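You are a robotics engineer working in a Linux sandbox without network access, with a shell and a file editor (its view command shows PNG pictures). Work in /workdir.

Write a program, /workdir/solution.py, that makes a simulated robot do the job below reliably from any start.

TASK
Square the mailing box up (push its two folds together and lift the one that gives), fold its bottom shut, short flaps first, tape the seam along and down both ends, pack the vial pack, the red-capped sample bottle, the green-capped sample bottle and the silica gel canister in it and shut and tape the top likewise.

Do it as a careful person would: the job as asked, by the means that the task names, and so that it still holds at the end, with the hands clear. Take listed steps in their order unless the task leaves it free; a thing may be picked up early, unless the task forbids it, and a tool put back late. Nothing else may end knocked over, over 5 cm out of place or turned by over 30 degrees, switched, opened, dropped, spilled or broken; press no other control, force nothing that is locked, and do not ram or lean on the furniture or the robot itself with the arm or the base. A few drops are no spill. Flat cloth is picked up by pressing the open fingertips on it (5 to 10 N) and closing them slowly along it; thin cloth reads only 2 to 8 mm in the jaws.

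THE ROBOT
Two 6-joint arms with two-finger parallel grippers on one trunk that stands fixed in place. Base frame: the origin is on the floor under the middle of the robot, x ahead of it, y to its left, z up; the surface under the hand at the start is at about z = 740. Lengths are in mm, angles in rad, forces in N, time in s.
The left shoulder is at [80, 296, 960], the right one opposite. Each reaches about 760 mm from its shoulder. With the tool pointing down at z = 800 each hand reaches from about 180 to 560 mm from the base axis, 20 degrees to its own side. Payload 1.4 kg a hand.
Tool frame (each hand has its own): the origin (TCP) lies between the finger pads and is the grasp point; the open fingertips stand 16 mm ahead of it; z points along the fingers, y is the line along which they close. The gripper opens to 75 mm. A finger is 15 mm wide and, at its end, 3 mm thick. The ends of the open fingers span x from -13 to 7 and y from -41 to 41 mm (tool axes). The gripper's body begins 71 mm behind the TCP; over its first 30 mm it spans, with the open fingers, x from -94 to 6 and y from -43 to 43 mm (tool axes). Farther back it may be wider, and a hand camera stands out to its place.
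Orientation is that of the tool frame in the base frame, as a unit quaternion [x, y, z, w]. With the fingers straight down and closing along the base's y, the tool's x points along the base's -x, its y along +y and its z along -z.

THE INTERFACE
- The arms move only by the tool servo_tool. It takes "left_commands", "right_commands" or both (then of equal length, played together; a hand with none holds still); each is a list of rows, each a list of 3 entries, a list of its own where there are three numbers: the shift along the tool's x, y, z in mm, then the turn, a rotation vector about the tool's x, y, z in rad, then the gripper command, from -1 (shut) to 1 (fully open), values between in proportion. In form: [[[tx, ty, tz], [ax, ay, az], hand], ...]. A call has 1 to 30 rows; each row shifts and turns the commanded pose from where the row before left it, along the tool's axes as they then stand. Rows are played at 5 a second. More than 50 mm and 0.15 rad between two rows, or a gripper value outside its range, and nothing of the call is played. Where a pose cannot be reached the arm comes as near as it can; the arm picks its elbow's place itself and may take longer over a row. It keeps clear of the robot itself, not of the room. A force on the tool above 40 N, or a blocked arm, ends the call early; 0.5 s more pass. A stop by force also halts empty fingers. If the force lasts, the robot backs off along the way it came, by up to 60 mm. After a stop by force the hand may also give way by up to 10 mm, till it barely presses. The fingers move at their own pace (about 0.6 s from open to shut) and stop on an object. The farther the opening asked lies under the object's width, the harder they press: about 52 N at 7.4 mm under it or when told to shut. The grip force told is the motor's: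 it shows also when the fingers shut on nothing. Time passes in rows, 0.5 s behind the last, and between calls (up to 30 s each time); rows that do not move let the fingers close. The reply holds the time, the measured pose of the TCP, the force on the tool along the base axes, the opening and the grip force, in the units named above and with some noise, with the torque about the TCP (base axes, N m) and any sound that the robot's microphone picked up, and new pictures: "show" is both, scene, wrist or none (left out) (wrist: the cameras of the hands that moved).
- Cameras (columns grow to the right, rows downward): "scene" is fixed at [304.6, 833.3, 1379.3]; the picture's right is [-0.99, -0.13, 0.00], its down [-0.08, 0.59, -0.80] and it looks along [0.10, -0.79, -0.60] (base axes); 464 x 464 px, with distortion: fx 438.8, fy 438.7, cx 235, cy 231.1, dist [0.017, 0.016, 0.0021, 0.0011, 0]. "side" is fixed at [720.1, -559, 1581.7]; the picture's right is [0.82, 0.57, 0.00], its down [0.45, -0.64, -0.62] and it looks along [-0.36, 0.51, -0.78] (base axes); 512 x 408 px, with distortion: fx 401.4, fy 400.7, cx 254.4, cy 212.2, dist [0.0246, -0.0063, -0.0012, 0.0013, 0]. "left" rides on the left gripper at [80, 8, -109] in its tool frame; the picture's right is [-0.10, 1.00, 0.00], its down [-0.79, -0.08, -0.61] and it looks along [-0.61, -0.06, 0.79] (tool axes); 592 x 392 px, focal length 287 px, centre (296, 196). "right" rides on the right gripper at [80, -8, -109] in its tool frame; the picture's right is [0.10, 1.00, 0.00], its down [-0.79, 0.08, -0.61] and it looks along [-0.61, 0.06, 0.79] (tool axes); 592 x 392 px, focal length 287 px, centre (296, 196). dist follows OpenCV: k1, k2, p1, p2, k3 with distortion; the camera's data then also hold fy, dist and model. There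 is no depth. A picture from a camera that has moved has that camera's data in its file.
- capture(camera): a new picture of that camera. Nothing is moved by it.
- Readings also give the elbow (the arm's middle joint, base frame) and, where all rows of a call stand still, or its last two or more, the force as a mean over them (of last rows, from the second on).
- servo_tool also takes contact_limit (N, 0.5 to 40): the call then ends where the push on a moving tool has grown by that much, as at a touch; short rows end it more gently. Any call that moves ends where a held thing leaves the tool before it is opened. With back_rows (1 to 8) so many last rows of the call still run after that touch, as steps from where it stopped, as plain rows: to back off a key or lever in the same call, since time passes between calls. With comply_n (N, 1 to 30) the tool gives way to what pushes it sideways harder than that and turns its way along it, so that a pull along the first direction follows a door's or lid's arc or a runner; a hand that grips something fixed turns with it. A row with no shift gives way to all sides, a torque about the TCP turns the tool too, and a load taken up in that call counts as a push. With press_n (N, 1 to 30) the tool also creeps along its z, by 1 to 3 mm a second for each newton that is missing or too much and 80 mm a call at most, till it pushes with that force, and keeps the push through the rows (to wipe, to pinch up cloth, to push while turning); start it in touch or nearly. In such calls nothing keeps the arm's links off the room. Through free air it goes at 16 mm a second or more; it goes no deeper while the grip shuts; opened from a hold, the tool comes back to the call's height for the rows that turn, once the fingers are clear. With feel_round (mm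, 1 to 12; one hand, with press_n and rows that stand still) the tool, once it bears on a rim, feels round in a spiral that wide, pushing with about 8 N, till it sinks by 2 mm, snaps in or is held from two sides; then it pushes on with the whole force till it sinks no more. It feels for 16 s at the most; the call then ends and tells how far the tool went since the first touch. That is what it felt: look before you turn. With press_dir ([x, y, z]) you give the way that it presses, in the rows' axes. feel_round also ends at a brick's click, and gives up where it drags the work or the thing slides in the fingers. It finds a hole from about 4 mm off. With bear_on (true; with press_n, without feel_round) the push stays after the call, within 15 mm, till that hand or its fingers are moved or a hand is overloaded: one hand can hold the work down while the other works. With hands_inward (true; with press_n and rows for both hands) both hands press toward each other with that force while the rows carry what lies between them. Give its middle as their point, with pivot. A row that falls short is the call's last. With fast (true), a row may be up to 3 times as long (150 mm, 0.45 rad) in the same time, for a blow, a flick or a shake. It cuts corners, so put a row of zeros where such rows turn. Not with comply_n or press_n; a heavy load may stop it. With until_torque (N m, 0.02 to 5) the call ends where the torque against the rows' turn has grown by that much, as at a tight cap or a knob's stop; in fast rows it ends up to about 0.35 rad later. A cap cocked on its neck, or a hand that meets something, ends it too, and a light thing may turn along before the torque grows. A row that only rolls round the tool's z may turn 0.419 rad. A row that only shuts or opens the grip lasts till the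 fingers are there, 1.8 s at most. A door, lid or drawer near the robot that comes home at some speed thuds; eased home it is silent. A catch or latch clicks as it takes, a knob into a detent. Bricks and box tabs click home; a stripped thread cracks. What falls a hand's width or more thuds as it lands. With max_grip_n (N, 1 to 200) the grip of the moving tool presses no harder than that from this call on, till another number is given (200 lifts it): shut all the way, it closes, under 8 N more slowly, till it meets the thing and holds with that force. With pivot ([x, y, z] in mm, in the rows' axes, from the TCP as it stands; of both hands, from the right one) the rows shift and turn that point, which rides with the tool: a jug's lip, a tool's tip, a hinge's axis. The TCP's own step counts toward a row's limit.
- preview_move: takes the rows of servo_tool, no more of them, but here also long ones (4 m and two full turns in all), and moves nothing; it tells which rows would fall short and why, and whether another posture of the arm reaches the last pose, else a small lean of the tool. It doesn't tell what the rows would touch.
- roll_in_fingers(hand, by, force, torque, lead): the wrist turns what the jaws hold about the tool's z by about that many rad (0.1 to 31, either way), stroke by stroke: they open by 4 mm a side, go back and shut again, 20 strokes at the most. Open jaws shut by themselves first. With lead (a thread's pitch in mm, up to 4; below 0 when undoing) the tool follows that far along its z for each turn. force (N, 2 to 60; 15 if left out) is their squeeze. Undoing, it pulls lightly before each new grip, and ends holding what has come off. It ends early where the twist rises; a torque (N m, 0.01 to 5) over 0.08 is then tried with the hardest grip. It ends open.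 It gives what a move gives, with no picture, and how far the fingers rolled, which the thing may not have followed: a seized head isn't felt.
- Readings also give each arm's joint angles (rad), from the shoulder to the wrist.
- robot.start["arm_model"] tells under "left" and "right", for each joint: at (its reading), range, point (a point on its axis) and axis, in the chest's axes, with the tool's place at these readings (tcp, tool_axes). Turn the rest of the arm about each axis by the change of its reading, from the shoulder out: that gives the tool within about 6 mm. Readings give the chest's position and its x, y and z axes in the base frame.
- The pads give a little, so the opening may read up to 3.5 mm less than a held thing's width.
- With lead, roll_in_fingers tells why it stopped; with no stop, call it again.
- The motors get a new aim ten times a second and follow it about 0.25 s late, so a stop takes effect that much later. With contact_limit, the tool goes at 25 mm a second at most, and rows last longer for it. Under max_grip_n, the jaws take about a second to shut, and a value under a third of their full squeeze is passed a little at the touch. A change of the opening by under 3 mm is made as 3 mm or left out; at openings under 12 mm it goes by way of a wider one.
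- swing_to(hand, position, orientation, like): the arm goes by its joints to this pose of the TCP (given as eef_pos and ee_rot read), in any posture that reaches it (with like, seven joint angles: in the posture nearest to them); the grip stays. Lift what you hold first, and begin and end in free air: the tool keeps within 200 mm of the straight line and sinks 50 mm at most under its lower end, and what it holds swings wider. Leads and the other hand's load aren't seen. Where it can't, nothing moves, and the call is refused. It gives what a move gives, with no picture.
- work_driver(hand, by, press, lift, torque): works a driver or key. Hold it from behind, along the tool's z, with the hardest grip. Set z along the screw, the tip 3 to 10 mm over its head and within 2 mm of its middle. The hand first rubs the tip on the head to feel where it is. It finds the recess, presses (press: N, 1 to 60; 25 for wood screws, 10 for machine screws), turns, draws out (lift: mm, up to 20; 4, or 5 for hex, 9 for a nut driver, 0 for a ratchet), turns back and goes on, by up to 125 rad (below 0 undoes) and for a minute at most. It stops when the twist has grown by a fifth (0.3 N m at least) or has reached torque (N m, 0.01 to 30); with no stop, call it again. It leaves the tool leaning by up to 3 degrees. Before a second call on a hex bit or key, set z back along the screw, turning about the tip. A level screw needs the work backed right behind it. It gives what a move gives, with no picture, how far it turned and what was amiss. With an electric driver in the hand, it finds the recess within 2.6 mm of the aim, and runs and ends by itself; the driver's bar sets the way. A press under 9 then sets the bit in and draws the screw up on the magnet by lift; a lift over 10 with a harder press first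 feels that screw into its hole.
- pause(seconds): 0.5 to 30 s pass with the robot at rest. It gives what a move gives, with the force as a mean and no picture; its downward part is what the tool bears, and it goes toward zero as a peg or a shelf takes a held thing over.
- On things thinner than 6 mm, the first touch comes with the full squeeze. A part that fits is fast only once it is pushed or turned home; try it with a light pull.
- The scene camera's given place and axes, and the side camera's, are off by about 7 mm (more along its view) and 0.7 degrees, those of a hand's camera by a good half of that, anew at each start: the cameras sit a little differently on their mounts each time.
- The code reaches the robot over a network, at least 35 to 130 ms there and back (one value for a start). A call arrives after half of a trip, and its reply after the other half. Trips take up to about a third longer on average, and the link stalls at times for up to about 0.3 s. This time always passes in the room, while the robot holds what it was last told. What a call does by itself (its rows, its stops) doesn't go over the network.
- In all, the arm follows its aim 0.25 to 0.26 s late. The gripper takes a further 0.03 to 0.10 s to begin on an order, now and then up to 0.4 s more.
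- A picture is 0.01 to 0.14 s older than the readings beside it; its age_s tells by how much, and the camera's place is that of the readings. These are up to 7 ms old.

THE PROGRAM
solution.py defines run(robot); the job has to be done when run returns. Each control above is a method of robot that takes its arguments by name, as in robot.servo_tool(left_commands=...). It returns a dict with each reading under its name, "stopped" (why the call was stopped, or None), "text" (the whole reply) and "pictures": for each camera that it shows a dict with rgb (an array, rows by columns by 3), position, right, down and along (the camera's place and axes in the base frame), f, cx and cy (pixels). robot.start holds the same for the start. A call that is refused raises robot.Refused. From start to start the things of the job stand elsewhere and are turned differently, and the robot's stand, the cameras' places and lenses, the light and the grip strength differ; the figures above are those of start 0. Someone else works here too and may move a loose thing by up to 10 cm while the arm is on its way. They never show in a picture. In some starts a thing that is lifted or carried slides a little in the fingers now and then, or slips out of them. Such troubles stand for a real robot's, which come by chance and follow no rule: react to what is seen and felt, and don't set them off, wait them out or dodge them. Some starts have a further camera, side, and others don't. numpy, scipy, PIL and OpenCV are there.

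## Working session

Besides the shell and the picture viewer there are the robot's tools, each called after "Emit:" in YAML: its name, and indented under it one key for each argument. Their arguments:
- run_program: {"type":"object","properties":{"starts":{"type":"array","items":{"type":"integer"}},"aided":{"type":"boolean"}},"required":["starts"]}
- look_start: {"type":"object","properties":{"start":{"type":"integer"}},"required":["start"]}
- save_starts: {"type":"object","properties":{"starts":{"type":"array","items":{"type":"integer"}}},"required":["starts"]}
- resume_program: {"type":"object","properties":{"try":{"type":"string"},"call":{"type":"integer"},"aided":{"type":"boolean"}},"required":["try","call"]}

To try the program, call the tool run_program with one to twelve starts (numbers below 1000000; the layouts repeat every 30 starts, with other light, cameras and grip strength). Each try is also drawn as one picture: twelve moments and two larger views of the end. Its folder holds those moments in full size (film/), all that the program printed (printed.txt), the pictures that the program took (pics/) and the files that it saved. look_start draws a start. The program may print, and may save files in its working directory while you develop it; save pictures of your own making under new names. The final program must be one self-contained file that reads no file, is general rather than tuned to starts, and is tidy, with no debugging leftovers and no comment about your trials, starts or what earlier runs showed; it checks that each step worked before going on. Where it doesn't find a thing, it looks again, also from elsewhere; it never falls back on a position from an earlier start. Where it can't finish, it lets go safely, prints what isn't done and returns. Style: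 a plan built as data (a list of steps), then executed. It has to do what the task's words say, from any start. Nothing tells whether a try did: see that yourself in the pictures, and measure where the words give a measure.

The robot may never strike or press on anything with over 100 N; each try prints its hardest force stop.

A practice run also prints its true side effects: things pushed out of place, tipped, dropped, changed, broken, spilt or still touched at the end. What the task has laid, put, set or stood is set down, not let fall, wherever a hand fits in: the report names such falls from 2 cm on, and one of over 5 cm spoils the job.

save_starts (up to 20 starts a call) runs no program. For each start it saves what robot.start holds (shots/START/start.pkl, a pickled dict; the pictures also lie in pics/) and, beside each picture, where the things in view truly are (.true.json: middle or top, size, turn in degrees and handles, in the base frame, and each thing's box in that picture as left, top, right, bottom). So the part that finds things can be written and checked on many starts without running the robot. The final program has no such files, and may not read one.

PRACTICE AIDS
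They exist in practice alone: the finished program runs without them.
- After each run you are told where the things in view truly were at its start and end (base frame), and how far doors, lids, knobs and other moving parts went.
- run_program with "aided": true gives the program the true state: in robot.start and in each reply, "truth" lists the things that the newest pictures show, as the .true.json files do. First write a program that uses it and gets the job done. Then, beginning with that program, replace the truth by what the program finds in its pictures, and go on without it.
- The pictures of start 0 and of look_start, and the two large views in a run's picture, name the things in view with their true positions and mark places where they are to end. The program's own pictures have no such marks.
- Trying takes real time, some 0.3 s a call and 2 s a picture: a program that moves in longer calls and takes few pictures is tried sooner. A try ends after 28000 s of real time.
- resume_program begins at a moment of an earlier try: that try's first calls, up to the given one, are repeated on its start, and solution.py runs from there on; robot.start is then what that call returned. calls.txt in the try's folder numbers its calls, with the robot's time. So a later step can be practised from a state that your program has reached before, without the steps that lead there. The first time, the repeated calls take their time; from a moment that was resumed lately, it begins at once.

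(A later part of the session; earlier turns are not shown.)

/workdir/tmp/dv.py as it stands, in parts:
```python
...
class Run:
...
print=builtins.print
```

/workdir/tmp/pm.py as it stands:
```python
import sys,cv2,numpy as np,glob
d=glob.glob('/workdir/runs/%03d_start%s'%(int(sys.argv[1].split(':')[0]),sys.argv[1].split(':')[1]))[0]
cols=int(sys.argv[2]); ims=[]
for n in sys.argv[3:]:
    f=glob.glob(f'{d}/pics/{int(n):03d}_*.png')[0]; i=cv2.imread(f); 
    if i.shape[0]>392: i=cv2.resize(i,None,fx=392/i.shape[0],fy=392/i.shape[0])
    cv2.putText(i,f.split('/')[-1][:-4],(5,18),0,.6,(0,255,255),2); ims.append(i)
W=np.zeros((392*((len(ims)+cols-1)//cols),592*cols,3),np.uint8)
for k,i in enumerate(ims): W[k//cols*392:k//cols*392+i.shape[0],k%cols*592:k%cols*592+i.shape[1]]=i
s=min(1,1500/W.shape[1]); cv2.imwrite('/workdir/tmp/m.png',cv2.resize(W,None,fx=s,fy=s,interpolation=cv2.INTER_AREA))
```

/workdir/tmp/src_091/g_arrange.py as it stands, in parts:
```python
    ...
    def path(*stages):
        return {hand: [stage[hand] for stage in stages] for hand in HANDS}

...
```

```bash
cd /workdir && sed -n 200,342p src/g_arrange.py; cat src/z_plan.py; ls runs/092_start162/pics/*.png | tail -45 | xargs -n1 basename | tr '\n' ' '
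```

```text
            height = pick(job, hand, kind, lean)
            tool = grasp_pose(job, hand, kind, target, lean._replace(roll=0))[0]
            set_down(job, hand, kind, shifted(tool, (height - kind.held_at) * Z))
            job.things[kind.name] = target
            return True
    return False


def set_aside(job, kind):
    """Parks a thing, and before it as many of its neighbours as stand in the hand's way."""
    neighbours = [other for other in ITEMS if other is not kind and job.things[other.name][2, 3] == TABLE]
    neighbours.sort(key=lambda other: norm(job.things[other.name][:3, 3] - job.things[kind.name][:3, 3]))
    while not park(job, kind):
        if not neighbours:
            raise Trouble(f"there is no way to set the {kind.name} aside")
        park(job, neighbours.pop(0))


def make_room(job, kind):
    place = job.things[kind.name]
    in_the_way = work_area(job)[Chart.distance(place[:3, 3]) < (30 if kind.period else 5)].any()
    if in_the_way or grasp_pose(job, nearest_hands(place)[0], kind, place)[1] < 0:
        set_aside(job, kind)


# ---------------------------------------------------------------- things that have fallen

BOTTLE_FOOT = pose(vec(-64, 0, 19), axes(X, -Z))


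def ways_to_hold(job, hand, kind, place):
    """Holds on a fallen bottle's body, in its own axes, that lean toward its foot or its cap; with the room that each has."""
    room = roominess(job, hand, kind)
    holds = [pose(vec(-34, 0, kind.held_at), turn(Y, lean) @ turn(Z, way) @ DOWN) for lean in range(-45, 66, 5) for way in (0, 180)]
    return [(hold, room(place @ hold)) for hold in holds if room(place @ hold) > LEAST_ROOM + 2]


def way_up(job, hand, kind, place, targets):
    """The roomiest way to stand a fallen bottle on one of the targets: (room, hold, the bottle's new frame), or None."""
    room, ways = roominess(job, hand, kind), []
    for hold, first in ways_to_hold(job, hand, kind, place):
        frames = [pose(target[:3, 3], turn(Z, angle)) @ inverse(BOTTLE_FOOT) for target in targets for angle in range(0, 360, 15)]
        ways += [(min(first, room(frame @ hold)), hold, frame) for frame in frames if hold[0, 2] < -0.3]
    return max((way for way in ways if way[0] > LEAST_ROOM + 2), key=lambda way: way[0], default=None)


def way_round(job, hand, kind, place, target):
    """Like way_up, but to lay the bottle on the target, crosswise to the arm, from where it can be stood up."""
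    room = roominess(job, hand, kind)
    frames = [target @ pose(NONE, turn(Z, angle)) @ pose(34 * X) for angle in (-110, -90, -70, 70, 90, 110)]
    ways = [(min(first, room(frame @ hold)), hold, frame) for hold, first in ways_to_hold(job, hand, kind, place) for frame in frames]
    return max((way for way in ways if way[0] > LEAST_ROOM + 2), key=lambda way: way[0], default=None)


def raise_bottle(job, kind):
    """Stands a fallen bottle up, or lays it so that this can be done. Returns where it is then."""
    place = job.things[kind.name]
    for hand in nearest_hands(place):
        target = parking_place(job, hand, replace(kind, held_at=40), UPRIGHT)
        way = target is not None and (way_up(job, hand, kind, place, [target]) or way_round(job, hand, kind, place, target))
        if way:
            _, hold, frame = way
            tell(f"way {way[0]:.0f} {hold[:3, 2].round(2)} {frame[:3, 3]} {frame[2, 0]:.0f}")
            tool = take(job, hand, kind, lambda place: place @ hold, GENTLE)
            lift(job, hand, tool)
            set_down(job, hand, kind, frame @ hold)
            return frame[:3, 3]
    raise Trouble(f"there is no way to stand the {kind.name} up")


def retrieve(job, kind):
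    """Finds a thing that has left the fingers, on the table or in the open box, and rights it if it has fallen over."""
    forms = (kind, FALLEN[kind.name]) if kind.name in FALLEN else (kind,)
    for _ in range(4):
        near, place = job.astray[kind.name], None
        if kind is not GUN and upright(job.box) and beyond_walls(job.box, near) < 60:
            form, place = look_inside(job, nearest_hands(pose(near))[0], forms)
        if place is None:
            form, place = examine(job, forms, near)
        if job.box.shear < 45 and flat_outline(*flat_place(job.box), 0)[Chart.distance(place[:3, 3]) < 5].any():
            place = shifted(place, 3 * CARD * Z)
        job.things[kind.name] = place
        tell(f"examined {form.height} {place[:3, 3]}")
        if form is kind:
            del job.astray[kind.name]
            return
        job.astray[kind.name] = turn_gun_over(job) if kind is GUN else raise_bottle(job, form)
    raise Trouble(f"the {kind.name} will not come right way up")


# ---------------------------------------------------------------- sliding the box

def prodding(job, hand, point, press=0.0, drag=NONE):
    """Shut fingertips at the point, leaning outward as far as the arm needs."""
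    out = level(point - job.rig.arms[hand].base)
    lean = np.interp(norm(out), (350, 480, 620), (10, 22, 48))
    return touching(point, axes(unit(out) * sin(lean) - Z * cos(lean), -out), TIP, SHUT, drag - press * Z)


def slide(job, centre, after, swing, offsets, press):
    """Pushes the box over the table with a fingertip of each hand on its top."""
    rig = job.rig

    def points(part):
        return {hand: centre + (after - centre) * part + turn(Z, swing * part) @ offsets[hand] for hand in HANDS}

    def goals(part, force, up=0, pull=0.0, extra=None):
        ahead = points(part + 0.01)
        return {hand: prodding(job, hand, point + up * Z + (extra[hand] if extra else 0), force, pull * unit(ahead[hand] - point + 1e-9))
                for hand, point in points(part).items()}

    def path(*stages):
        return {hand: [stage[hand] for stage in stages] for hand in HANDS}

    rig.travel(**goals(0, 0, 60))
    rig.move(pace=10, hold=1, **path(goals(0, 0, 6), goals(0, press)))
    starts = {hand: rig.point(hand, TIP) - point for hand, point in points(0).items()}
    rig.move(pace=9, hold=1, **path(*[goals(part, press, pull=0.35 * press) for part in np.linspace(0, 1, 5)]))
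    extra = {hand: NONE for hand in HANDS}
    for _ in range(3):
        lags = {hand: level(point + starts[hand] - rig.point(hand, TIP)) for hand, point in points(1).items()}
        if max(map(norm, lags.values())) < 3:
            break
        extra = {hand: extra[hand] + np.clip(lags[hand], -15, 15) for hand in HANDS}
        rig.move(pace=6, hold=1, **goals(1, press, pull=0.35 * press, extra=extra))
    rig.move(pace=12, **path(goals(1, press), goals(1, 0), goals(1, 0, 50)))


def place_flat_box(job):
    for _ in range(7):
        overlook(job, *HANDS)
        look(job, looseness(30, 10))
        centre, angle = flat_place(job.box)
        if norm(centre - FLAT_PLACE) < 16 and abs(wrap(angle - FLAT_ANGLE)) < 5:
            return
        after, turned = next_flat_place(centre, angle)
        nearer = np.clip(vec(400, 0, TABLE) - centre, -35, 35)
        offsets = {hand: nearer + 10 * Z + turn(Z, (angle - turned) / 2) @ mirrored(hand, 0, 85, 0) for hand in HANDS}
        slide(job, centre, after, turned - angle, offsets, 6)
        job.box = flat_box(after, turned)
    raise Trouble("the flat box will not slide into place")


# ---------------------------------------------------------------- the plan

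Step = namedtuple("Step", "name act arguments tries", defaults=((), 4))


def shutting(end):
    return [Step(f"{end}: fold the short flaps", fold_short_flaps),
            Step(f"{end}: fold the far long flap", fold_long_flap, (FAR, *CREASING_PLACE)),
            Step(f"{end}: fold the near long flap", fold_long_flap, (NEAR, *TAPING_PLACES[end])),
            Step(f"{end}: tape the seam", tape_seam, TAPING_PLACES[end], 5)]


PLAN = [
    Step("find the box and the things", survey),
    *[Step(f"make room: {kind.name}", make_room, (kind,), 7) for kind in ITEMS],
    Step("slide the flat box into reach", place_flat_box),
    Step("lay the tape gun ready", lay_gun_ready),
    Step("square the box up", square_up, (), 7),
    Step("stand it bottom up", stand_up, (BOTTOM_PLACE,)),
    *shutting("bottom"),
    Step("tip it onto its side", tip_over),
    Step("stand it on its bottom", stand_up, (PACKING_PLACE,)),
    *[Step(f"pack the {kind.name}", pack, (kind,), 7) for kind in ITEMS],
    *shutting("top"),
    Step("put the tape gun back", put_gun_back),
]


def let_go(job):
    """Takes the hands clear, the right one first as the left may be steadying the box, and puts back what they still hold."""
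    rig = job.rig
    rig.pause(1)
    for hand in HANDS[::-1]:
        if hand in job.loads and rig.width(hand) < 8:
            job.astray[job.loads.pop(hand)[0].name] = rig.point(hand)
        tool = rig.tool(hand)
        with suppress(Trouble):
            if hand not in job.loads:
                rig.move(hold=2, **{hand: Goal(tool, opening(rig.width(hand) + 20))})
                tool = tool @ pose(-45 * Z)
            rise = max(0, 1040 - tool[2, 3])
            rig.move(pace=15, **{hand: [above(job, hand, tool, part * rise) for part in (0, 0.33, 0.67, 1)]})
    for hand, (kind, tool) in list(job.loads.items()):
        job.astray[kind.name] = tool[:3, 3]
        if kind is GUN:
            rig.travel(pace=25, right=bearing_gun(job, HALFWAY @ job.gun_in_hand))
            lay_gun(job, job.things[GUN.name])
        else:
            rig.travel(pace=30, **{hand: above(job, hand, tool, 220)})
            set_down(job, hand, kind, tool)
    rig.held = rig.held[:0]
    overlook(job, *HANDS)


def perform(job, step):
    """Tries a step till it has worked. Before each new try the hands let go and the box is looked for afresh."""
    job.shapes = [job.box] if job.box else []
    for job.attempt in range(step.tries):
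        try:
            if job.attempt:
                let_go(job)
                if job.box:
                    look(job, looseness(30, 12, 8, upper=vec(12, 0, 12, 0) * upright(job.box)))
                for kind in (*ITEMS, GUN):
                    if kind.name in job.astray:
                        retrieve(job, kind)
            step.act(job, *step.arguments)
            return True
        except Trouble as trouble:
            print(f"{step.name}: {trouble}")
    return False


def execute(job, steps):
    for number, step in enumerate(steps):
        if not perform(job, step):
            with suppress(Trouble):
                let_go(job)
            print("Not done:", "; ".join(step.name for step in steps[number:]))
            return
    print("The box is packed, shut and taped.")


def run(robot):
    execute(Job(robot), PLAN)
251_right.png 253_right.png 255_right.png 257_right.png 259_right.png 262_left.png 264_left.png 266_left.png 268_left.png 275_left.png 277_right.png 280_right.png 282_right.png 284_right.png 286_right.png 288_right.png 290_right.png 292_left.png 295_left.png 297_left.png 299_left.png 306_left.png 308_right.png 310_right.png 312_right.png 315_right.png 317_right.png 319_right.png 321_right.png 323_left.png 325_left.png 327_left.png 329_left.png 337_left.png 339_right.png 341_right.png 343_right.png 345_right.png 347_right.png 349_right.png 352_right.png 354_left.png 356_left.png 358_left.png 360_left.png 
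```

```bash
cd /workdir && cat runs/092_start162/dev.txt | tail -30; python3 tmp/pm.py 92:162 3 193 200 216 228 232 246 248 251 209
```

```text
[66 t117] look 36 0.81 [ 2.5 -1.   0. ] box [437.   5. 828.] az-93 sh2 fl[0. 0. 0. 0.] err[2. 6. 0.] 0.6 
[77 t137] make room: green-cappe box [437.   5. 828.] az-93 sh2 fl[0. 0. 0. 0.] err[2. 6. 0.] 0.6 
[80 t144] look 75 0.95 [ 2. -2.  0.] box [437.   5. 828.] az-93 sh2 fl[0. 0. 0. 0.] err[2. 6. 0.] 0.6 
[82 t145] look 36 0.88 [ 0. -3.  0.] box [437.   5. 828.] az-93 sh2 fl[0. 0. 0. 0.] err[2. 6. 0.] 0.6 
[95 t169] make room: silica gel  box [437.   5. 828.] az-93 sh2 fl[0. 0. 0. 0.] err[2. 6. 0.] 0.6 
[98 t172] slide the flat box int box [437.   7. 828.] az-93 sh2 fl[0. 0. 0. 0.] err[2. 4. 0.] 0.5 
[101 t177] look 130 0.81 [ 2.3 -0.7  1.4] box [437.   7. 828.] az-93 sh2 fl[0. 0. 0. 0.] err[2. 4. 0.] 0.5 
[115 t200] gun miss [-6.5 -1.3  0.   0.   0.   0.5] box [437.   7. 828.] az-93 sh2 fl[0. 0. 0. 0.] err[2. 4. 0.] 0.5 
[115 t200] lay the tape gun ready box [437.   7. 828.] az-93 sh2 fl[0. 0. 0. 0.] err[2. 4. 0.] 0.5 
[119 t211] stop [  9.9 222.9  -1.3] [  -4.9 -145.2    9.6] box [437.   7. 828.] az-93 sh2 fl[0. 0. 0. 0.] err[ 2. 23.  0.] 0.5 
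[124 t220] span -29 box [437.   7. 828.] az-93 sh2 fl[0. 0. 0. 0.] err[ 2. 24.  0.] 1.5 lw=41
[130 t239] over box [437.   7. 828.] az-93 sh2 fl[0. 0. 0. 0.] err[ 2. 18.  0.] 1.5 lw=135
[134 t247] square the box up box [435.  20. 828.] az-92 sh91 fl[0. 0. 0. 0.] err[3. 5. 0.] 0.6 lw=91
[144 t271] stand it bottom up box [416. -15. 876.] az109 sh86 fl[-0. -1. -0.  2.] err[ 1.  7. -0.] 0.0 lw=86
[156 t291] n9 {'left': 106, 'right': 104} box [416. -15. 876.] az109 sh86 fl[-0. -1. -0.  2.] err[ 2. -1. -0.] 2.0 rbf=104 lbf=103 lw=88
[158 t305] reached {'left': 158, 'right': 160} box [416. -15. 876.] az109 sh86 fl[-0. -1. -0.  2.] err[ 2. -1. -0.] 2.0 rbf=155 lbf=154 lw=88
[162 t314] bottom: fold the short box [414. -17. 876.] az111 sh88 fl[-2. 92. -1. 92.] err[ 2.  9. -0.] 0.0 rbf=94 lbf=94 lw=88
[171 t344] rolled box [ 432. -149.  876.] az114 sh87 fl[-1. 92. -1. 92.] err[ 1.  3. -0.] 0.3 bbf=81 rbf=94 lbf=94 lw=89
[176 t355] bottom: fold the far l box [ 429. -151.  876.] az114 sh88 fl[46. 92. -1. 92.] err[ 3.  7. -0.] 0.3 bbf=47 rbf=94 lbf=94 lw=89
[186 t385] rolled box [ 429. -111.  876.] az129 sh88 fl[47. 92. -1. 92.] err[ 3.  6. -0.] 1.0 bbf=47 rbf=94 fbf=81 lbf=94 lw=88
[191 t394] bottom: fold the near  box [ 428. -111.  876.] az130 sh87 fl[46. 92. 46. 92.] err[ 2.  7. -0.] 0.5 bbf=47 rbf=94 fbf=47 lbf=94 lw=88
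[194 t401] look 130 0.87 [-2.  -1.6  0. ] box [ 428. -111.  876.] az130 sh87 fl[46. 92. 46. 92.] err[ 2.  7. -0.] 0.5 bbf=47 rbf=94 fbf=47 lbf=94 lw=88
  !stop 200 stopped in row 7 (right hand): the held thing left the tool; the commanded pose is now the measured one
bottom: tape the seam: a move was cut short (stopped in row 7 (right hand): the held thing left the tool; the commanded pose is now the measured one)
bottom: tape the seam: the tape gun is not in sight
bottom: tape the seam: the tape gun is not in sight
bottom: tape the seam: the tape gun is not in sight
bottom: tape the seam: the tape gun is not in sight
Not done: bottom: tape the seam; tip it onto its side; stand it on its bottom; pack the vial pack; pack the red-capped sample bottle; pack the green-capped sample bottle; pack the silica gel canister; top: fold the short flaps; top: fold the far long flap; top: fold the near long flap; top: tape the seam; put the tape gun back
real 1049 s 88 pics
```

View /workdir/tmp/m.png

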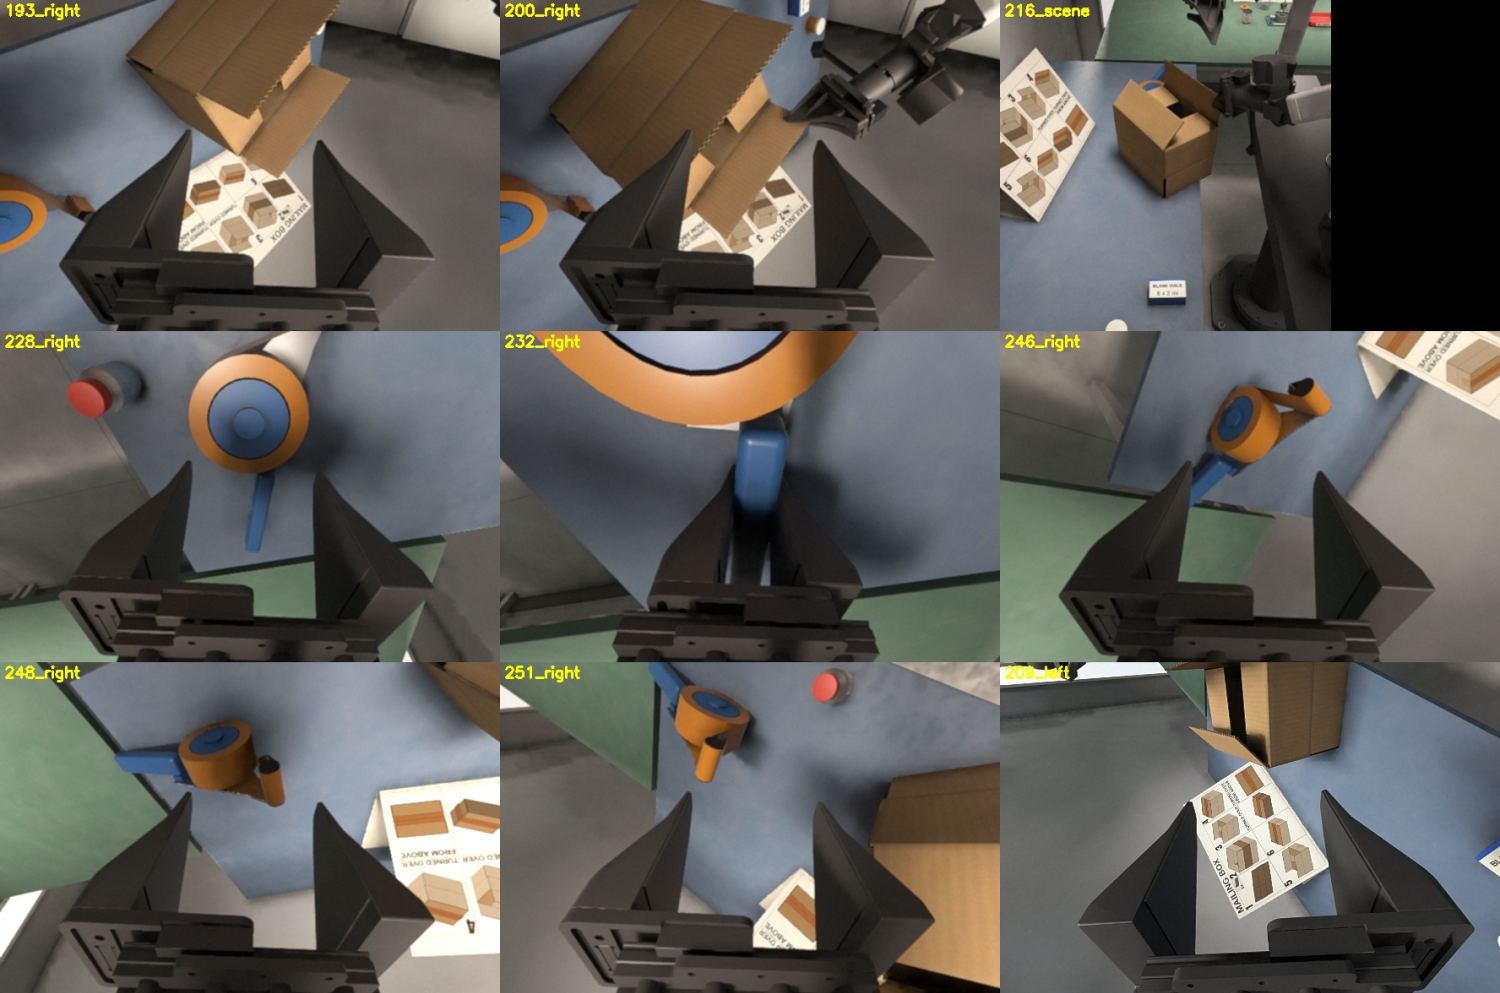

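```bash
cd /workdir && tail -12 runs/092_start172/dev.txt | cut -c1-200; sed -n 468,480p runs/092_start172/calls.txt; ls runs/092_start172/pics/*.png | tail -62 | xargs -n1 basename | tr '\n' ' '
```

```text
[448 t880] top: fold the far long box [ 431. -143.  792.] az113 sh92 fl[46. 92.  1. 92.] err[ 0.  1. -0.] -0.4 bbf=90 fbf=90 lbf=90 lw=88 ftf=47 ltf=96 rbf=90 rtf=92
[458 t913] rolled box [ 429. -127.  792.] az122 sh92 fl[47. 92.  0. 92.] err[-1. -3. -0.] -0.4 bbf=90 fbf=90 lbf=90 lw=88 btf=82 ftf=47 ltf=96 rbf=90 rtf=92
[464 t922] top: fold the near lon box [ 428. -127.  792.] az122 sh92 fl[46. 92. 47. 92.] err[ 1.  1. -0.] -0.3 bbf=90 fbf=90 lbf=90 lw=88 btf=48 ftf=47 ltf=96 rbf=90 rtf=92
[467 t929] look 130 0.94 [-4.9 -3.  -0.1] box [ 428. -127.  792.] az122 sh92 fl[46. 92. 47. 92.] err[ 1.  1. -0.] -0.3 bbf=90 fbf=90 lbf=90 lw=88 btf=48 ftf=47 ltf=96 rbf=90 rtf=92
  !stop 474 stopped in row 7 (right hand): the held thing left the tool; the commanded pose is now the measured one
top: tape the seam: a move was cut short (stopped in row 7 (right hand): the held thing left the tool; the commanded pose is now the measured one)
top: tape the seam: the tape gun is not in sight
top: tape the seam: the tape gun is not in sight
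top: tape the seam: the tape gun is not in sight
top: tape the seam: the tape gun is not in sight
Not done: top: tape the seam; put the tape gun back
real 1909 s 139 pics
468 932.2 s servo_tool
469 933.2 s servo_tool
470 934.8 s servo_tool
471 936.1 s servo_tool
472 936.2 s capture
473 939.1 s servo_tool
474 941.5 s servo_tool
475 943.1 s pause
476 944.4 s servo_tool
477 946.3 s servo_tool
478 947.5 s servo_tool
479 950.2 s servo_tool
480 953.2 s servo_tool
475_right.png 483_right.png 490_left.png 491_scene.png 498_scene.png 499_right.png 506_scene.png 507_left.png 510_right.png 515_right.png 526_scene.png 527_left.png 529_right.png 531_right.png 533_right.png 535_right.png 537_right.png 539_right.png 541_right.png 543_left.png 545_left.png 547_left.png 549_left.png 556_scene.png 557_left.png 559_right.png 561_right.png 563_right.png 565_right.png 567_right.png 569_right.png 571_right.png 573_left.png 575_left.png 577_left.png 579_left.png 586_scene.png 587_left.png 589_right.png 591_right.png 593_right.png 595_right.png 597_right.png 599_right.png 601_right.png 603_left.png 605_left.png 607_left.png 609_left.png 616_scene.png 617_left.png 619_right.png 621_right.png 623_right.png 625_right.png 627_right.png 629_right.png 631_right.png 633_left.png 635_left.png 637_left.png 639_left.png 
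```

```bash
cd /workdir && python3 tmp/pm.py 92:172 3 510 515 526 529 531 533 535 537 541; python3 - <<'E'
import sys; sys.path.insert(0,'/workdir/tmp')
from dv import *
for r in ('92:162','92:172'):
    R=Run(r); n=0
    for i,e in enumerate(R.log):
        for t in e[1].get('truth') or []:
            if 'gun' in t['name'] and i+R.base>( 190 if r=='92:162' else 465):
                if n<9: print(r,i+R.base,{k:v for k,v in t.items() if k not in('box','picture')})
                n+=1
E
```

```text
92:162 192 {'name': 'blue tape gun', 'centre': [479.0, -460.0, 769.0], 'size': [307.0, 125.0, 58.0], 'yaw': 70.0, 'tilt': 0, 'foot_top_z': [740.0, 798.0], 'handles': [[463.0, -553.0, 769.0]]}
92:162 193 {'name': 'blue tape gun', 'centre': [479.0, -460.0, 769.0], 'size': [307.0, 125.0, 58.0], 'yaw': 70.0, 'tilt': 0, 'foot_top_z': [740.0, 798.0], 'handles': [[463.0, -553.0, 769.0]]}
92:162 194 {'name': 'blue tape gun', 'centre': [479.0, -460.0, 769.0], 'size': [307.0, 125.0, 58.0], 'yaw': 70.0, 'tilt': 0, 'foot_top_z': [740.0, 798.0], 'handles': [[463.0, -553.0, 769.0]]}
92:162 195 {'name': 'blue tape gun', 'centre': [479.0, -460.0, 769.0], 'size': [307.0, 125.0, 58.0], 'yaw': 70.0, 'tilt': 0, 'foot_top_z': [740.0, 798.0], 'handles': [[463.0, -553.0, 769.0]]}
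92:162 196 {'name': 'blue tape gun', 'centre': [479.0, -460.0, 769.0], 'size': [307.0, 125.0, 58.0], 'yaw': 70.0, 'tilt': 0, 'foot_top_z': [740.0, 798.0], 'handles': [[463.0, -553.0, 769.0]]}
92:162 197 {'name': 'blue tape gun', 'centre': [481.0, -460.0, 769.0], 'size': [307.0, 125.0, 58.0], 'yaw': 71.0, 'tilt': 0, 'foot_top_z': [740.0, 798.0], 'handles': [[467.0, -554.0, 769.0]]}
92:162 198 {'name': 'blue tape gun', 'centre': [481.0, -460.0, 769.0], 'size': [307.0, 125.0, 58.0], 'yaw': 71.0, 'tilt': 0, 'foot_top_z': [740.0, 798.0], 'handles': [[467.0, -554.0, 769.0]]}
92:162 199 {'name': 'blue tape gun', 'centre': [482.0, -463.0, 857.0], 'size': [307.0, 125.0, 58.0], 'yaw': 72.0, 'tilt': 0, 'foot_top_z': [828.0, 886.0], 'handles': [[468.0, -557.0, 857.0]]}
92:162 200 {'name': 'blue tape gun', 'centre': [462.0, -558.0, 788.0], 'size': [307.0, 125.0, 58.0], 'yaw': 84.0, 'tilt': 90, 'foot_top_z': [672.0, 904.0], 'handles': [[451.0, -651.0, 769.0]]}
92:172 466 {'name': 'blue tape gun', 'centre': [478.0, -461.0, 769.0], 'size': [307.0, 125.0, 58.0], 'yaw': 69.0, 'tilt': 0, 'foot_top_z': [740.0, 798.0], 'handles': [[461.0, -554.0, 769.0]]}
92:172 467 {'name': 'blue tape gun', 'centre': [478.0, -461.0, 769.0], 'size': [307.0, 125.0, 58.0], 'yaw': 69.0, 'tilt': 0, 'foot_top_z': [740.0, 798.0], 'handles': [[461.0, -554.0, 769.0]]}
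92:172 468 {'name': 'blue tape gun', 'centre': [478.0, -461.0, 769.0], 'size': [307.0, 125.0, 58.0], 'yaw': 69.0, 'tilt': 0, 'foot_top_z': [740.0, 798.0], 'handles': [[461.0, -554.0, 769.0]]}
92:172 469 {'name': 'blue tape gun', 'centre': [478.0, -461.0, 769.0], 'size': [307.0, 125.0, 58.0], 'yaw': 69.0, 'tilt': 0, 'foot_top_z': [740.0, 798.0], 'handles': [[461.0, -554.0, 769.0]]}
92:172 470 {'name': 'blue tape gun', 'centre': [478.0, -461.0, 769.0], 'size': [307.0, 125.0, 58.0], 'yaw': 69.0, 'tilt': 0, 'foot_top_z': [740.0, 798.0], 'handles': [[461.0, -554.0, 769.0]]}
92:172 471 {'name': 'blue tape gun', 'centre': [478.0, -461.0, 769.0], 'size': [307.0, 125.0, 58.0], 'yaw': 70.0, 'tilt': 0, 'foot_top_z': [740.0, 798.0], 'handles': [[462.0, -555.0, 769.0]]}
92:172 472 {'name': 'blue tape gun', 'centre': [478.0, -461.0, 769.0], 'size': [307.0, 125.0, 58.0], 'yaw': 70.0, 'tilt': 0, 'foot_top_z': [740.0, 798.0], 'handles': [[462.0, -555.0, 769.0]]}
92:172 473 {'name': 'blue tape gun', 'centre': [477.0, -463.0, 859.0], 'size': [307.0, 125.0, 58.0], 'yaw': 70.0, 'tilt': 0, 'foot_top_z': [829.0, 888.0], 'handles': [[461.0, -556.0, 858.0]]}
92:172 474 {'name': 'blue tape gun', 'centre': [491.0, -579.0, 789.0], 'size': [307.0, 125.0, 58.0], 'yaw': 91.0, 'tilt': 90, 'foot_top_z': [676.0, 903.0], 'handles': [[492.0, -672.0, 772.0]]}
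```

View /workdir/tmp/m.png

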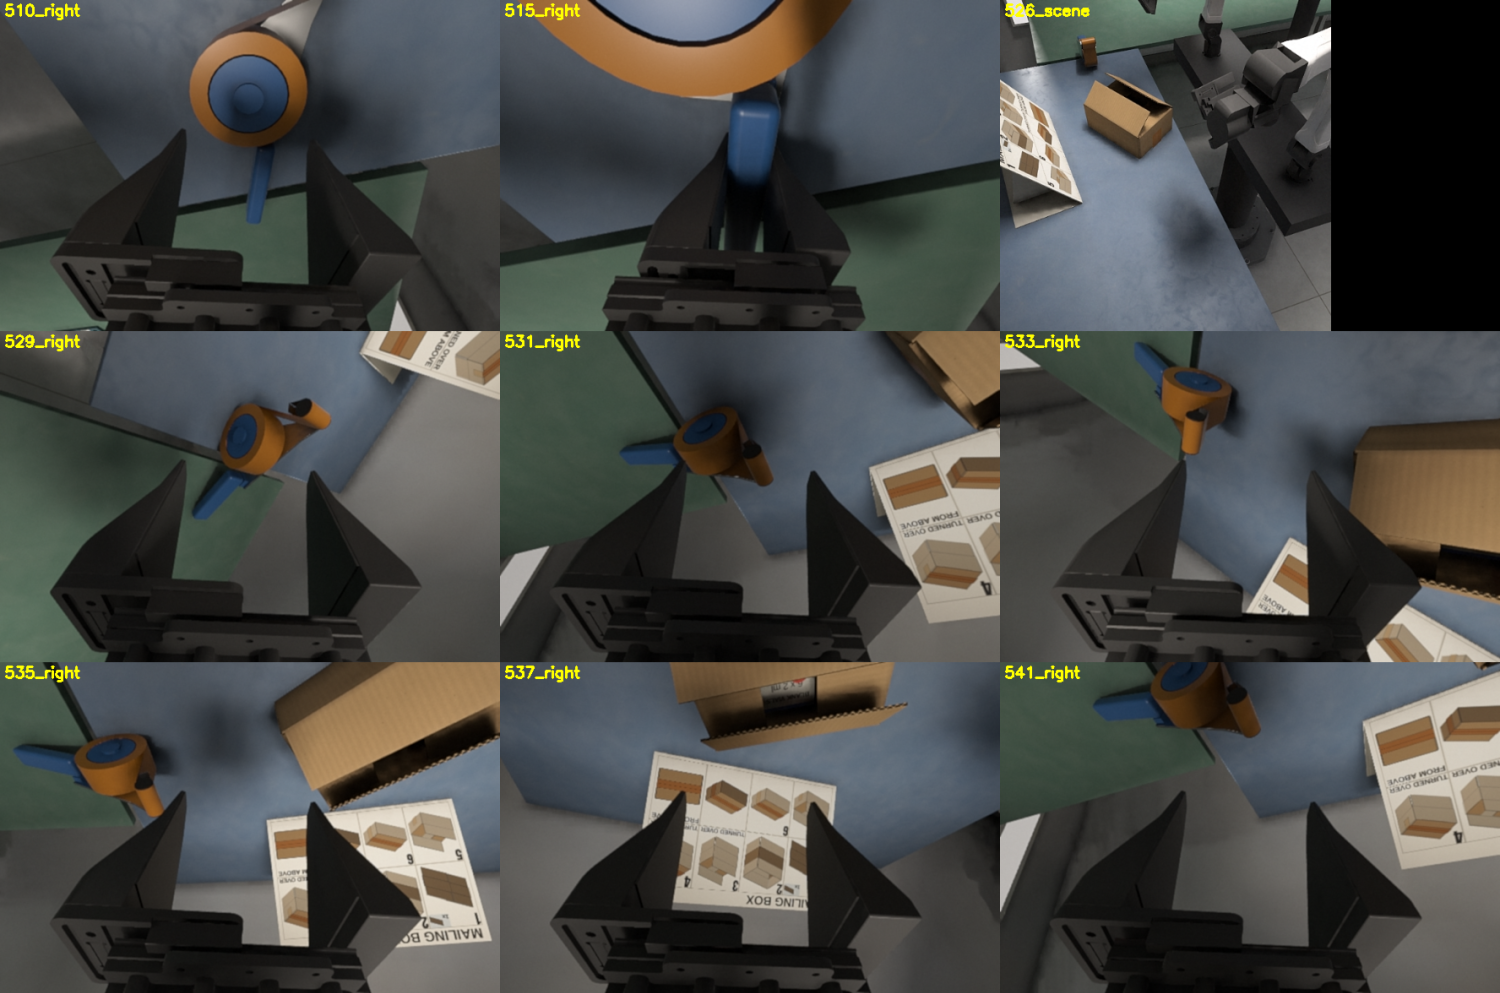

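```bash
cd /workdir && grep -l "left the tool" runs/0[6-9]*/printed.txt | while read f; do echo "$f: $(grep -v '!stop' $f | grep 'left the tool' | sed 's/a move was cut short (stopped in//; s/: the held thing.*//' | tr '\n' '|')"; done; ls -d runs/0[6-9]* | wc -l; cat src/c_rig.py
```

```text
runs/075_start22/printed.txt: top: fold the far long flap:  row 14 (left hand)|
runs/077_start17/printed.txt: pack the green-capped sample bottle:  row 5 (left hand)|pack the green-capped sample bottle:  row 6 (left hand)|pack the green-capped sample bottle:  row 9 (left hand)|top: tape the seam:  row 6 (right hand)|
runs/079_start59/printed.txt: lay the tape gun ready:  row 8 (right hand)|
runs/080_start59/printed.txt: make room: red-capped sample bottle:  row 6 (right hand)|
runs/080_start70/printed.txt: lay the tape gun ready:  row 9 (right hand)|pack the green-capped sample bottle:  row 1 (left hand)|
runs/081_start17/printed.txt: make room: red-capped sample bottle:  row 5 (right hand)|
runs/082_start59/printed.txt: 
runs/083_start59/printed.txt: 
runs/085_start125/printed.txt: bottom: tape the seam:  row 5 (right hand)|
runs/085_start137/printed.txt: pack the red-capped sample bottle:  row 6 (right hand)|
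runs/086_start125/printed.txt: 
runs/090_start150/printed.txt: make room: silica gel canister:  row 7 (left hand)|bottom: tape the seam:  row 8 (right hand)|
runs/091_start157/printed.txt: top: tape the seam:  row 5 (right hand)|
runs/092_start162/printed.txt: bottom: tape the seam:  row 7 (right hand)|
runs/092_start172/printed.txt: top: tape the seam:  row 7 (right hand)|
runs/092_start173/printed.txt: pack the red-capped sample bottle:  row 20 (right hand)|
128
# ---------------------------------------------------------------- both arms

NONE = np.zeros(3)
DOWN = np.diag([-1.0, 1.0, -1.0])
SHUT, OPEN = -1.0, 1.0
FELL_SHORT = "out of reach"
Goal = namedtuple("Goal", "tool grip force at torque", defaults=(None, NONE, None, NONE))
Goal.__doc__ = "A true pose of the tool, its grip (None: as it is), and the force that it is to exert at a point."


def opening(width):
    return float(np.clip(width / 37.5 - 1, SHUT, OPEN))


def touching(point, rotation, tip, grip=None, force=NONE):
    """The goal that has the hand's point `tip` at `point`, and pushes there."""
    return Goal(pose(point - rotation @ tip, rotation), grip, force, point)


def gazing(hand, eye, target, roll=0.0):
    """The goal that has the hand's camera at `eye` and the target in the part of its picture that is free."""
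    back = level(vec(60, 300 * SIDE[hand], 0) - eye)
    rotation = axes(target - eye, back + 0.3 * norm(back) * Z) @ turn(Z, roll) @ turn(Y, 17)
    return touching(eye, rotation, vec(80, 8 * SIDE[hand], -109))


class Rig:
    """Moves the arms to true poses, and keeps what the robot last told."""

    def __init__(self, robot):
        self.robot, self.reply, self.heard = robot, robot.start, []
        self.arms = {hand: Arm(hand) for hand in HANDS}
        self.eyes = Eyes(self.arms)
        self.pictures = dict(robot.start["pictures"])
        self.balances = {name: Balance() for name in self.pictures}
        self.fixed = [name for name in ("scene", "side") if name in self.pictures]
        self.mounts = {hand: inverse(self.reading(hand)) @ camera_pose(self.pictures[hand]) for hand in HANDS}
        self.aim = {hand: self.reading(hand) for hand in HANDS}
        self.grip = {hand: opening(self.width(hand)) for hand in HANDS}
        self.adrift, self.held = set(), np.zeros((0, 4))

    def call(self, control, **arguments):
        try:
            reply = getattr(self.robot, control)(**arguments)
        except self.robot.Refused as reason:
            raise Trouble(f"the robot refused a move ({reason})") from None
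        if "left_eef_pos" in reply:
            self.reply = reply
        self.heard += [line for line in reply["text"].split("\n") if line.startswith("heard")]
        return reply

    def reading(self, hand):
        return pose(self.reply[hand + "_eef_pos"], Rotation.from_quat(self.reply[hand + "_ee_rot"]).as_matrix())

    def tool(self, hand):
        return self.arms[hand].true_pose(self.reading(hand))

    def point(self, hand, tip=NONE):
        return carry(self.tool(hand), tip)

    def width(self, hand):
        return self.reply[hand + "_width"]

    def outlook(self, name):
        """The camera's last picture, placed where the camera stands now: it tells what a new one would cover."""
        balls = np.vstack([self.arms[hand].balls(self.tool(hand), self.width(hand)) for hand in HANDS if hand != name] + [self.load()])
        reading = self.reading(name) if name in HANDS else None
        view = View(name, self.pictures[name], reading, balls, self.balances[name].gains)
        if name in HANDS:
            view.frame = view.given = view.reading @ self.mounts[name]
            view.hide_gripper(self.width(name))
        view.frame = self.eyes.camera(view)
        return view

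    def view(self, name):
        self.pictures[name] = self.call("capture", camera=name)["pictures"][name]
        if name in HANDS:
            self.mounts[name] = inverse(self.reading(name)) @ camera_pose(self.pictures[name])
        view = self.outlook(name)
        return self.outlook(name) if self.balances[name].learn(view) else view

    def load(self):
        """Balls that cover what the right hand holds."""
        return np.c_[carry(self.tool("right"), self.held[:, :3]), self.held[:, 3]]

    def within_reach(self, hand, tool, least=5):
        """The pose, leant outward about the grasp point as far as the arm needs."""
        axis = unit(cross(level(tool[:3, 3] - self.arms[hand].base), Z))
        poses = [pose(tool[:3, 3], turn(axis, lean) @ tool[:3, :3]) for lean in range(0, 61, 2)]
        return max(poses, key=lambda p: min(self.slack(hand, Goal(p), 4), least))

    def slack(self, hand, goal, reserve=0):
        """How far the goal lies within the arm's limits. A stretched arm reads false forces, so some reach may be kept in reserve."""
        return (self.arms[hand].slack(self.order(hand, goal)) - reserve * np.eye(7)[6]).min()

    def order(self, hand, goal):
        return self.arms[hand].order(goal.tool, goal.force, goal.at, goal.torque)

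    def rows(self, starts, ends, pace, swing):
        """Commanded poses, one dict for each row, that lead the hands from starts to ends, as straight as the arms allow."""
        def line(a, b, pace, swing):
            gaps = [gap_between(a[hand], b[hand]) for hand in b]
            count = int(max(max(norm(gap[:3]) / pace, norm(gap[3:]) / swing) for gap in gaps) + 0.999) or 1
            return [{hand: blend(a[hand], b[hand], (i + 1) / count) for hand in b} for i in range(count)]

        rows = [{hand: self.arms[hand].reachable(row[hand]) for hand in row} for row in line(starts, ends, pace, swing)]
        return [row for a, b in zip([starts] + rows, rows) for row in line(a, b, 49, 8.4)]

    def play(self, paths, pace, swing, hold, **options):
        """paths: for each hand a list of (commanded pose, grip). Returns why the robot stopped early, if it did."""
        now, grips, table = {hand: self.aim[hand] for hand in paths}, dict(self.grip), []
        for i in range(max(map(len, paths.values()))):
            stage = {hand: path[min(i, len(path) - 1)] for hand, path in paths.items()}
            grips = {hand: grips[hand] if grip is None else grip for hand, (_, grip) in stage.items()}
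            table += [(row, grips) for row in self.rows(now, {hand: s[0] for hand, s in stage.items()}, pace, swing)]
            now = table[-1][0]
        table += table[-1:] * hold
        for first in range(0, len(table), 30):
            commands = {hand + "_commands": [] for hand in paths}
            for row, grips in table[first:first + 30]:
                for hand in paths:
                    step = gap_between(self.aim[hand], row[hand])
                    commands[hand + "_commands"].append([step[:3].tolist(), np.radians(step[3:]).tolist(), float(grips[hand])])
                    self.aim[hand], self.grip[hand] = row[hand], grips[hand]
            try:
                reply = self.call("servo_tool", **commands, **options)
            except Trouble:
                self.lose_aim()
                raise
            if reply["stopped"]:
                self.lose_aim()
                return reply["stopped"]
            misses = re.findall(r"short by ([\d.]+) mm and ([\d.]+) rad", reply["text"])
            if misses:
                self.adrift |= set(paths)
            if sum(float(shift) + 100 * float(swing) for shift, swing in misses) > 25:
                return FELL_SHORT
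        return None

    def lose_aim(self):
        self.aim, self.adrift = {hand: self.reading(hand) for hand in HANDS}, set(HANDS)

    def move(self, pace=25, swing=7, hold=0, options=None, **goals):
        """Leads each named hand straight through its goal or list of goals."""
        paths = {hand: [(self.order(hand, goal), goal.grip) for goal in ([path] if isinstance(path, Goal) else path)]
                 for hand, path in goals.items()}
        stopped = self.play(paths, pace, swing, hold, **options or {})
        if stopped:
            raise Trouble(f"a move was cut short ({stopped})")

    def travel(self, pace=40, **goals):
        """Takes each named hand through free air to its goal, turning all joints evenly."""
        paths = {}
        for hand, goal in goals.items():
            arm = self.arms[hand]
            end = arm.reachable(self.order(hand, goal))
            first, last = arm.solve(self.aim[hand])[0], arm.solve(end)[0]
            paths[hand] = [(arm.tool(q), goal.grip) for q in np.linspace(first, last, 7)[1:-1]] + [(end, goal.grip)]
        stopped = self.play(paths, pace, 8.2, 0)
        if stopped not in (None, FELL_SHORT):
            raise Trouble(f"a move was cut short ({stopped})")
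        for hand in sorted(self.adrift & set(goals)):
            self.aim[hand] = end = paths[hand][-1][0]
            self.call("swing_to", hand=hand, position=end[:3, 3].tolist(), like=list(self.reply[hand + "_joint angles"]),
                      orientation=Rotation.from_matrix(end[:3, :3]).as_quat().tolist())
            self.adrift.discard(hand)

    def settle(self, tolerance=2.0, **goals):
        """Moves to the goals in free air and takes out what the joints' friction and sag leave."""
        self.move(pace=15, hold=1, **goals)
        for _ in range(2):
            misses = {hand: gap_between(self.tool(hand), goal.tool) for hand, goal in goals.items()}
            if all(norm(miss[:3]) < tolerance for miss in misses.values()):
                break
            self.play({hand: [(self.aim[hand] @ nudge(np.clip(miss * 0.85, -10, 10)), None)] for hand, miss in misses.items()}, 10, 4, 1)

    def move_on(self, hand, start, end, pace):
        """Moves as from start to end, and keeps what settling has added to the command."""
        stopped = self.play({hand: [(self.aim[hand] @ inverse(start) @ end, None)]}, pace, 4, 1)
        if stopped:
            raise Trouble(f"a move was cut short ({stopped})")

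    def set_grip(self, hand, grip, **options):
        self.play({hand: [(self.aim[hand], grip)]}, 25, 7, 2, **options)

    def pause(self, seconds):
        self.call("pause", seconds=seconds)
```

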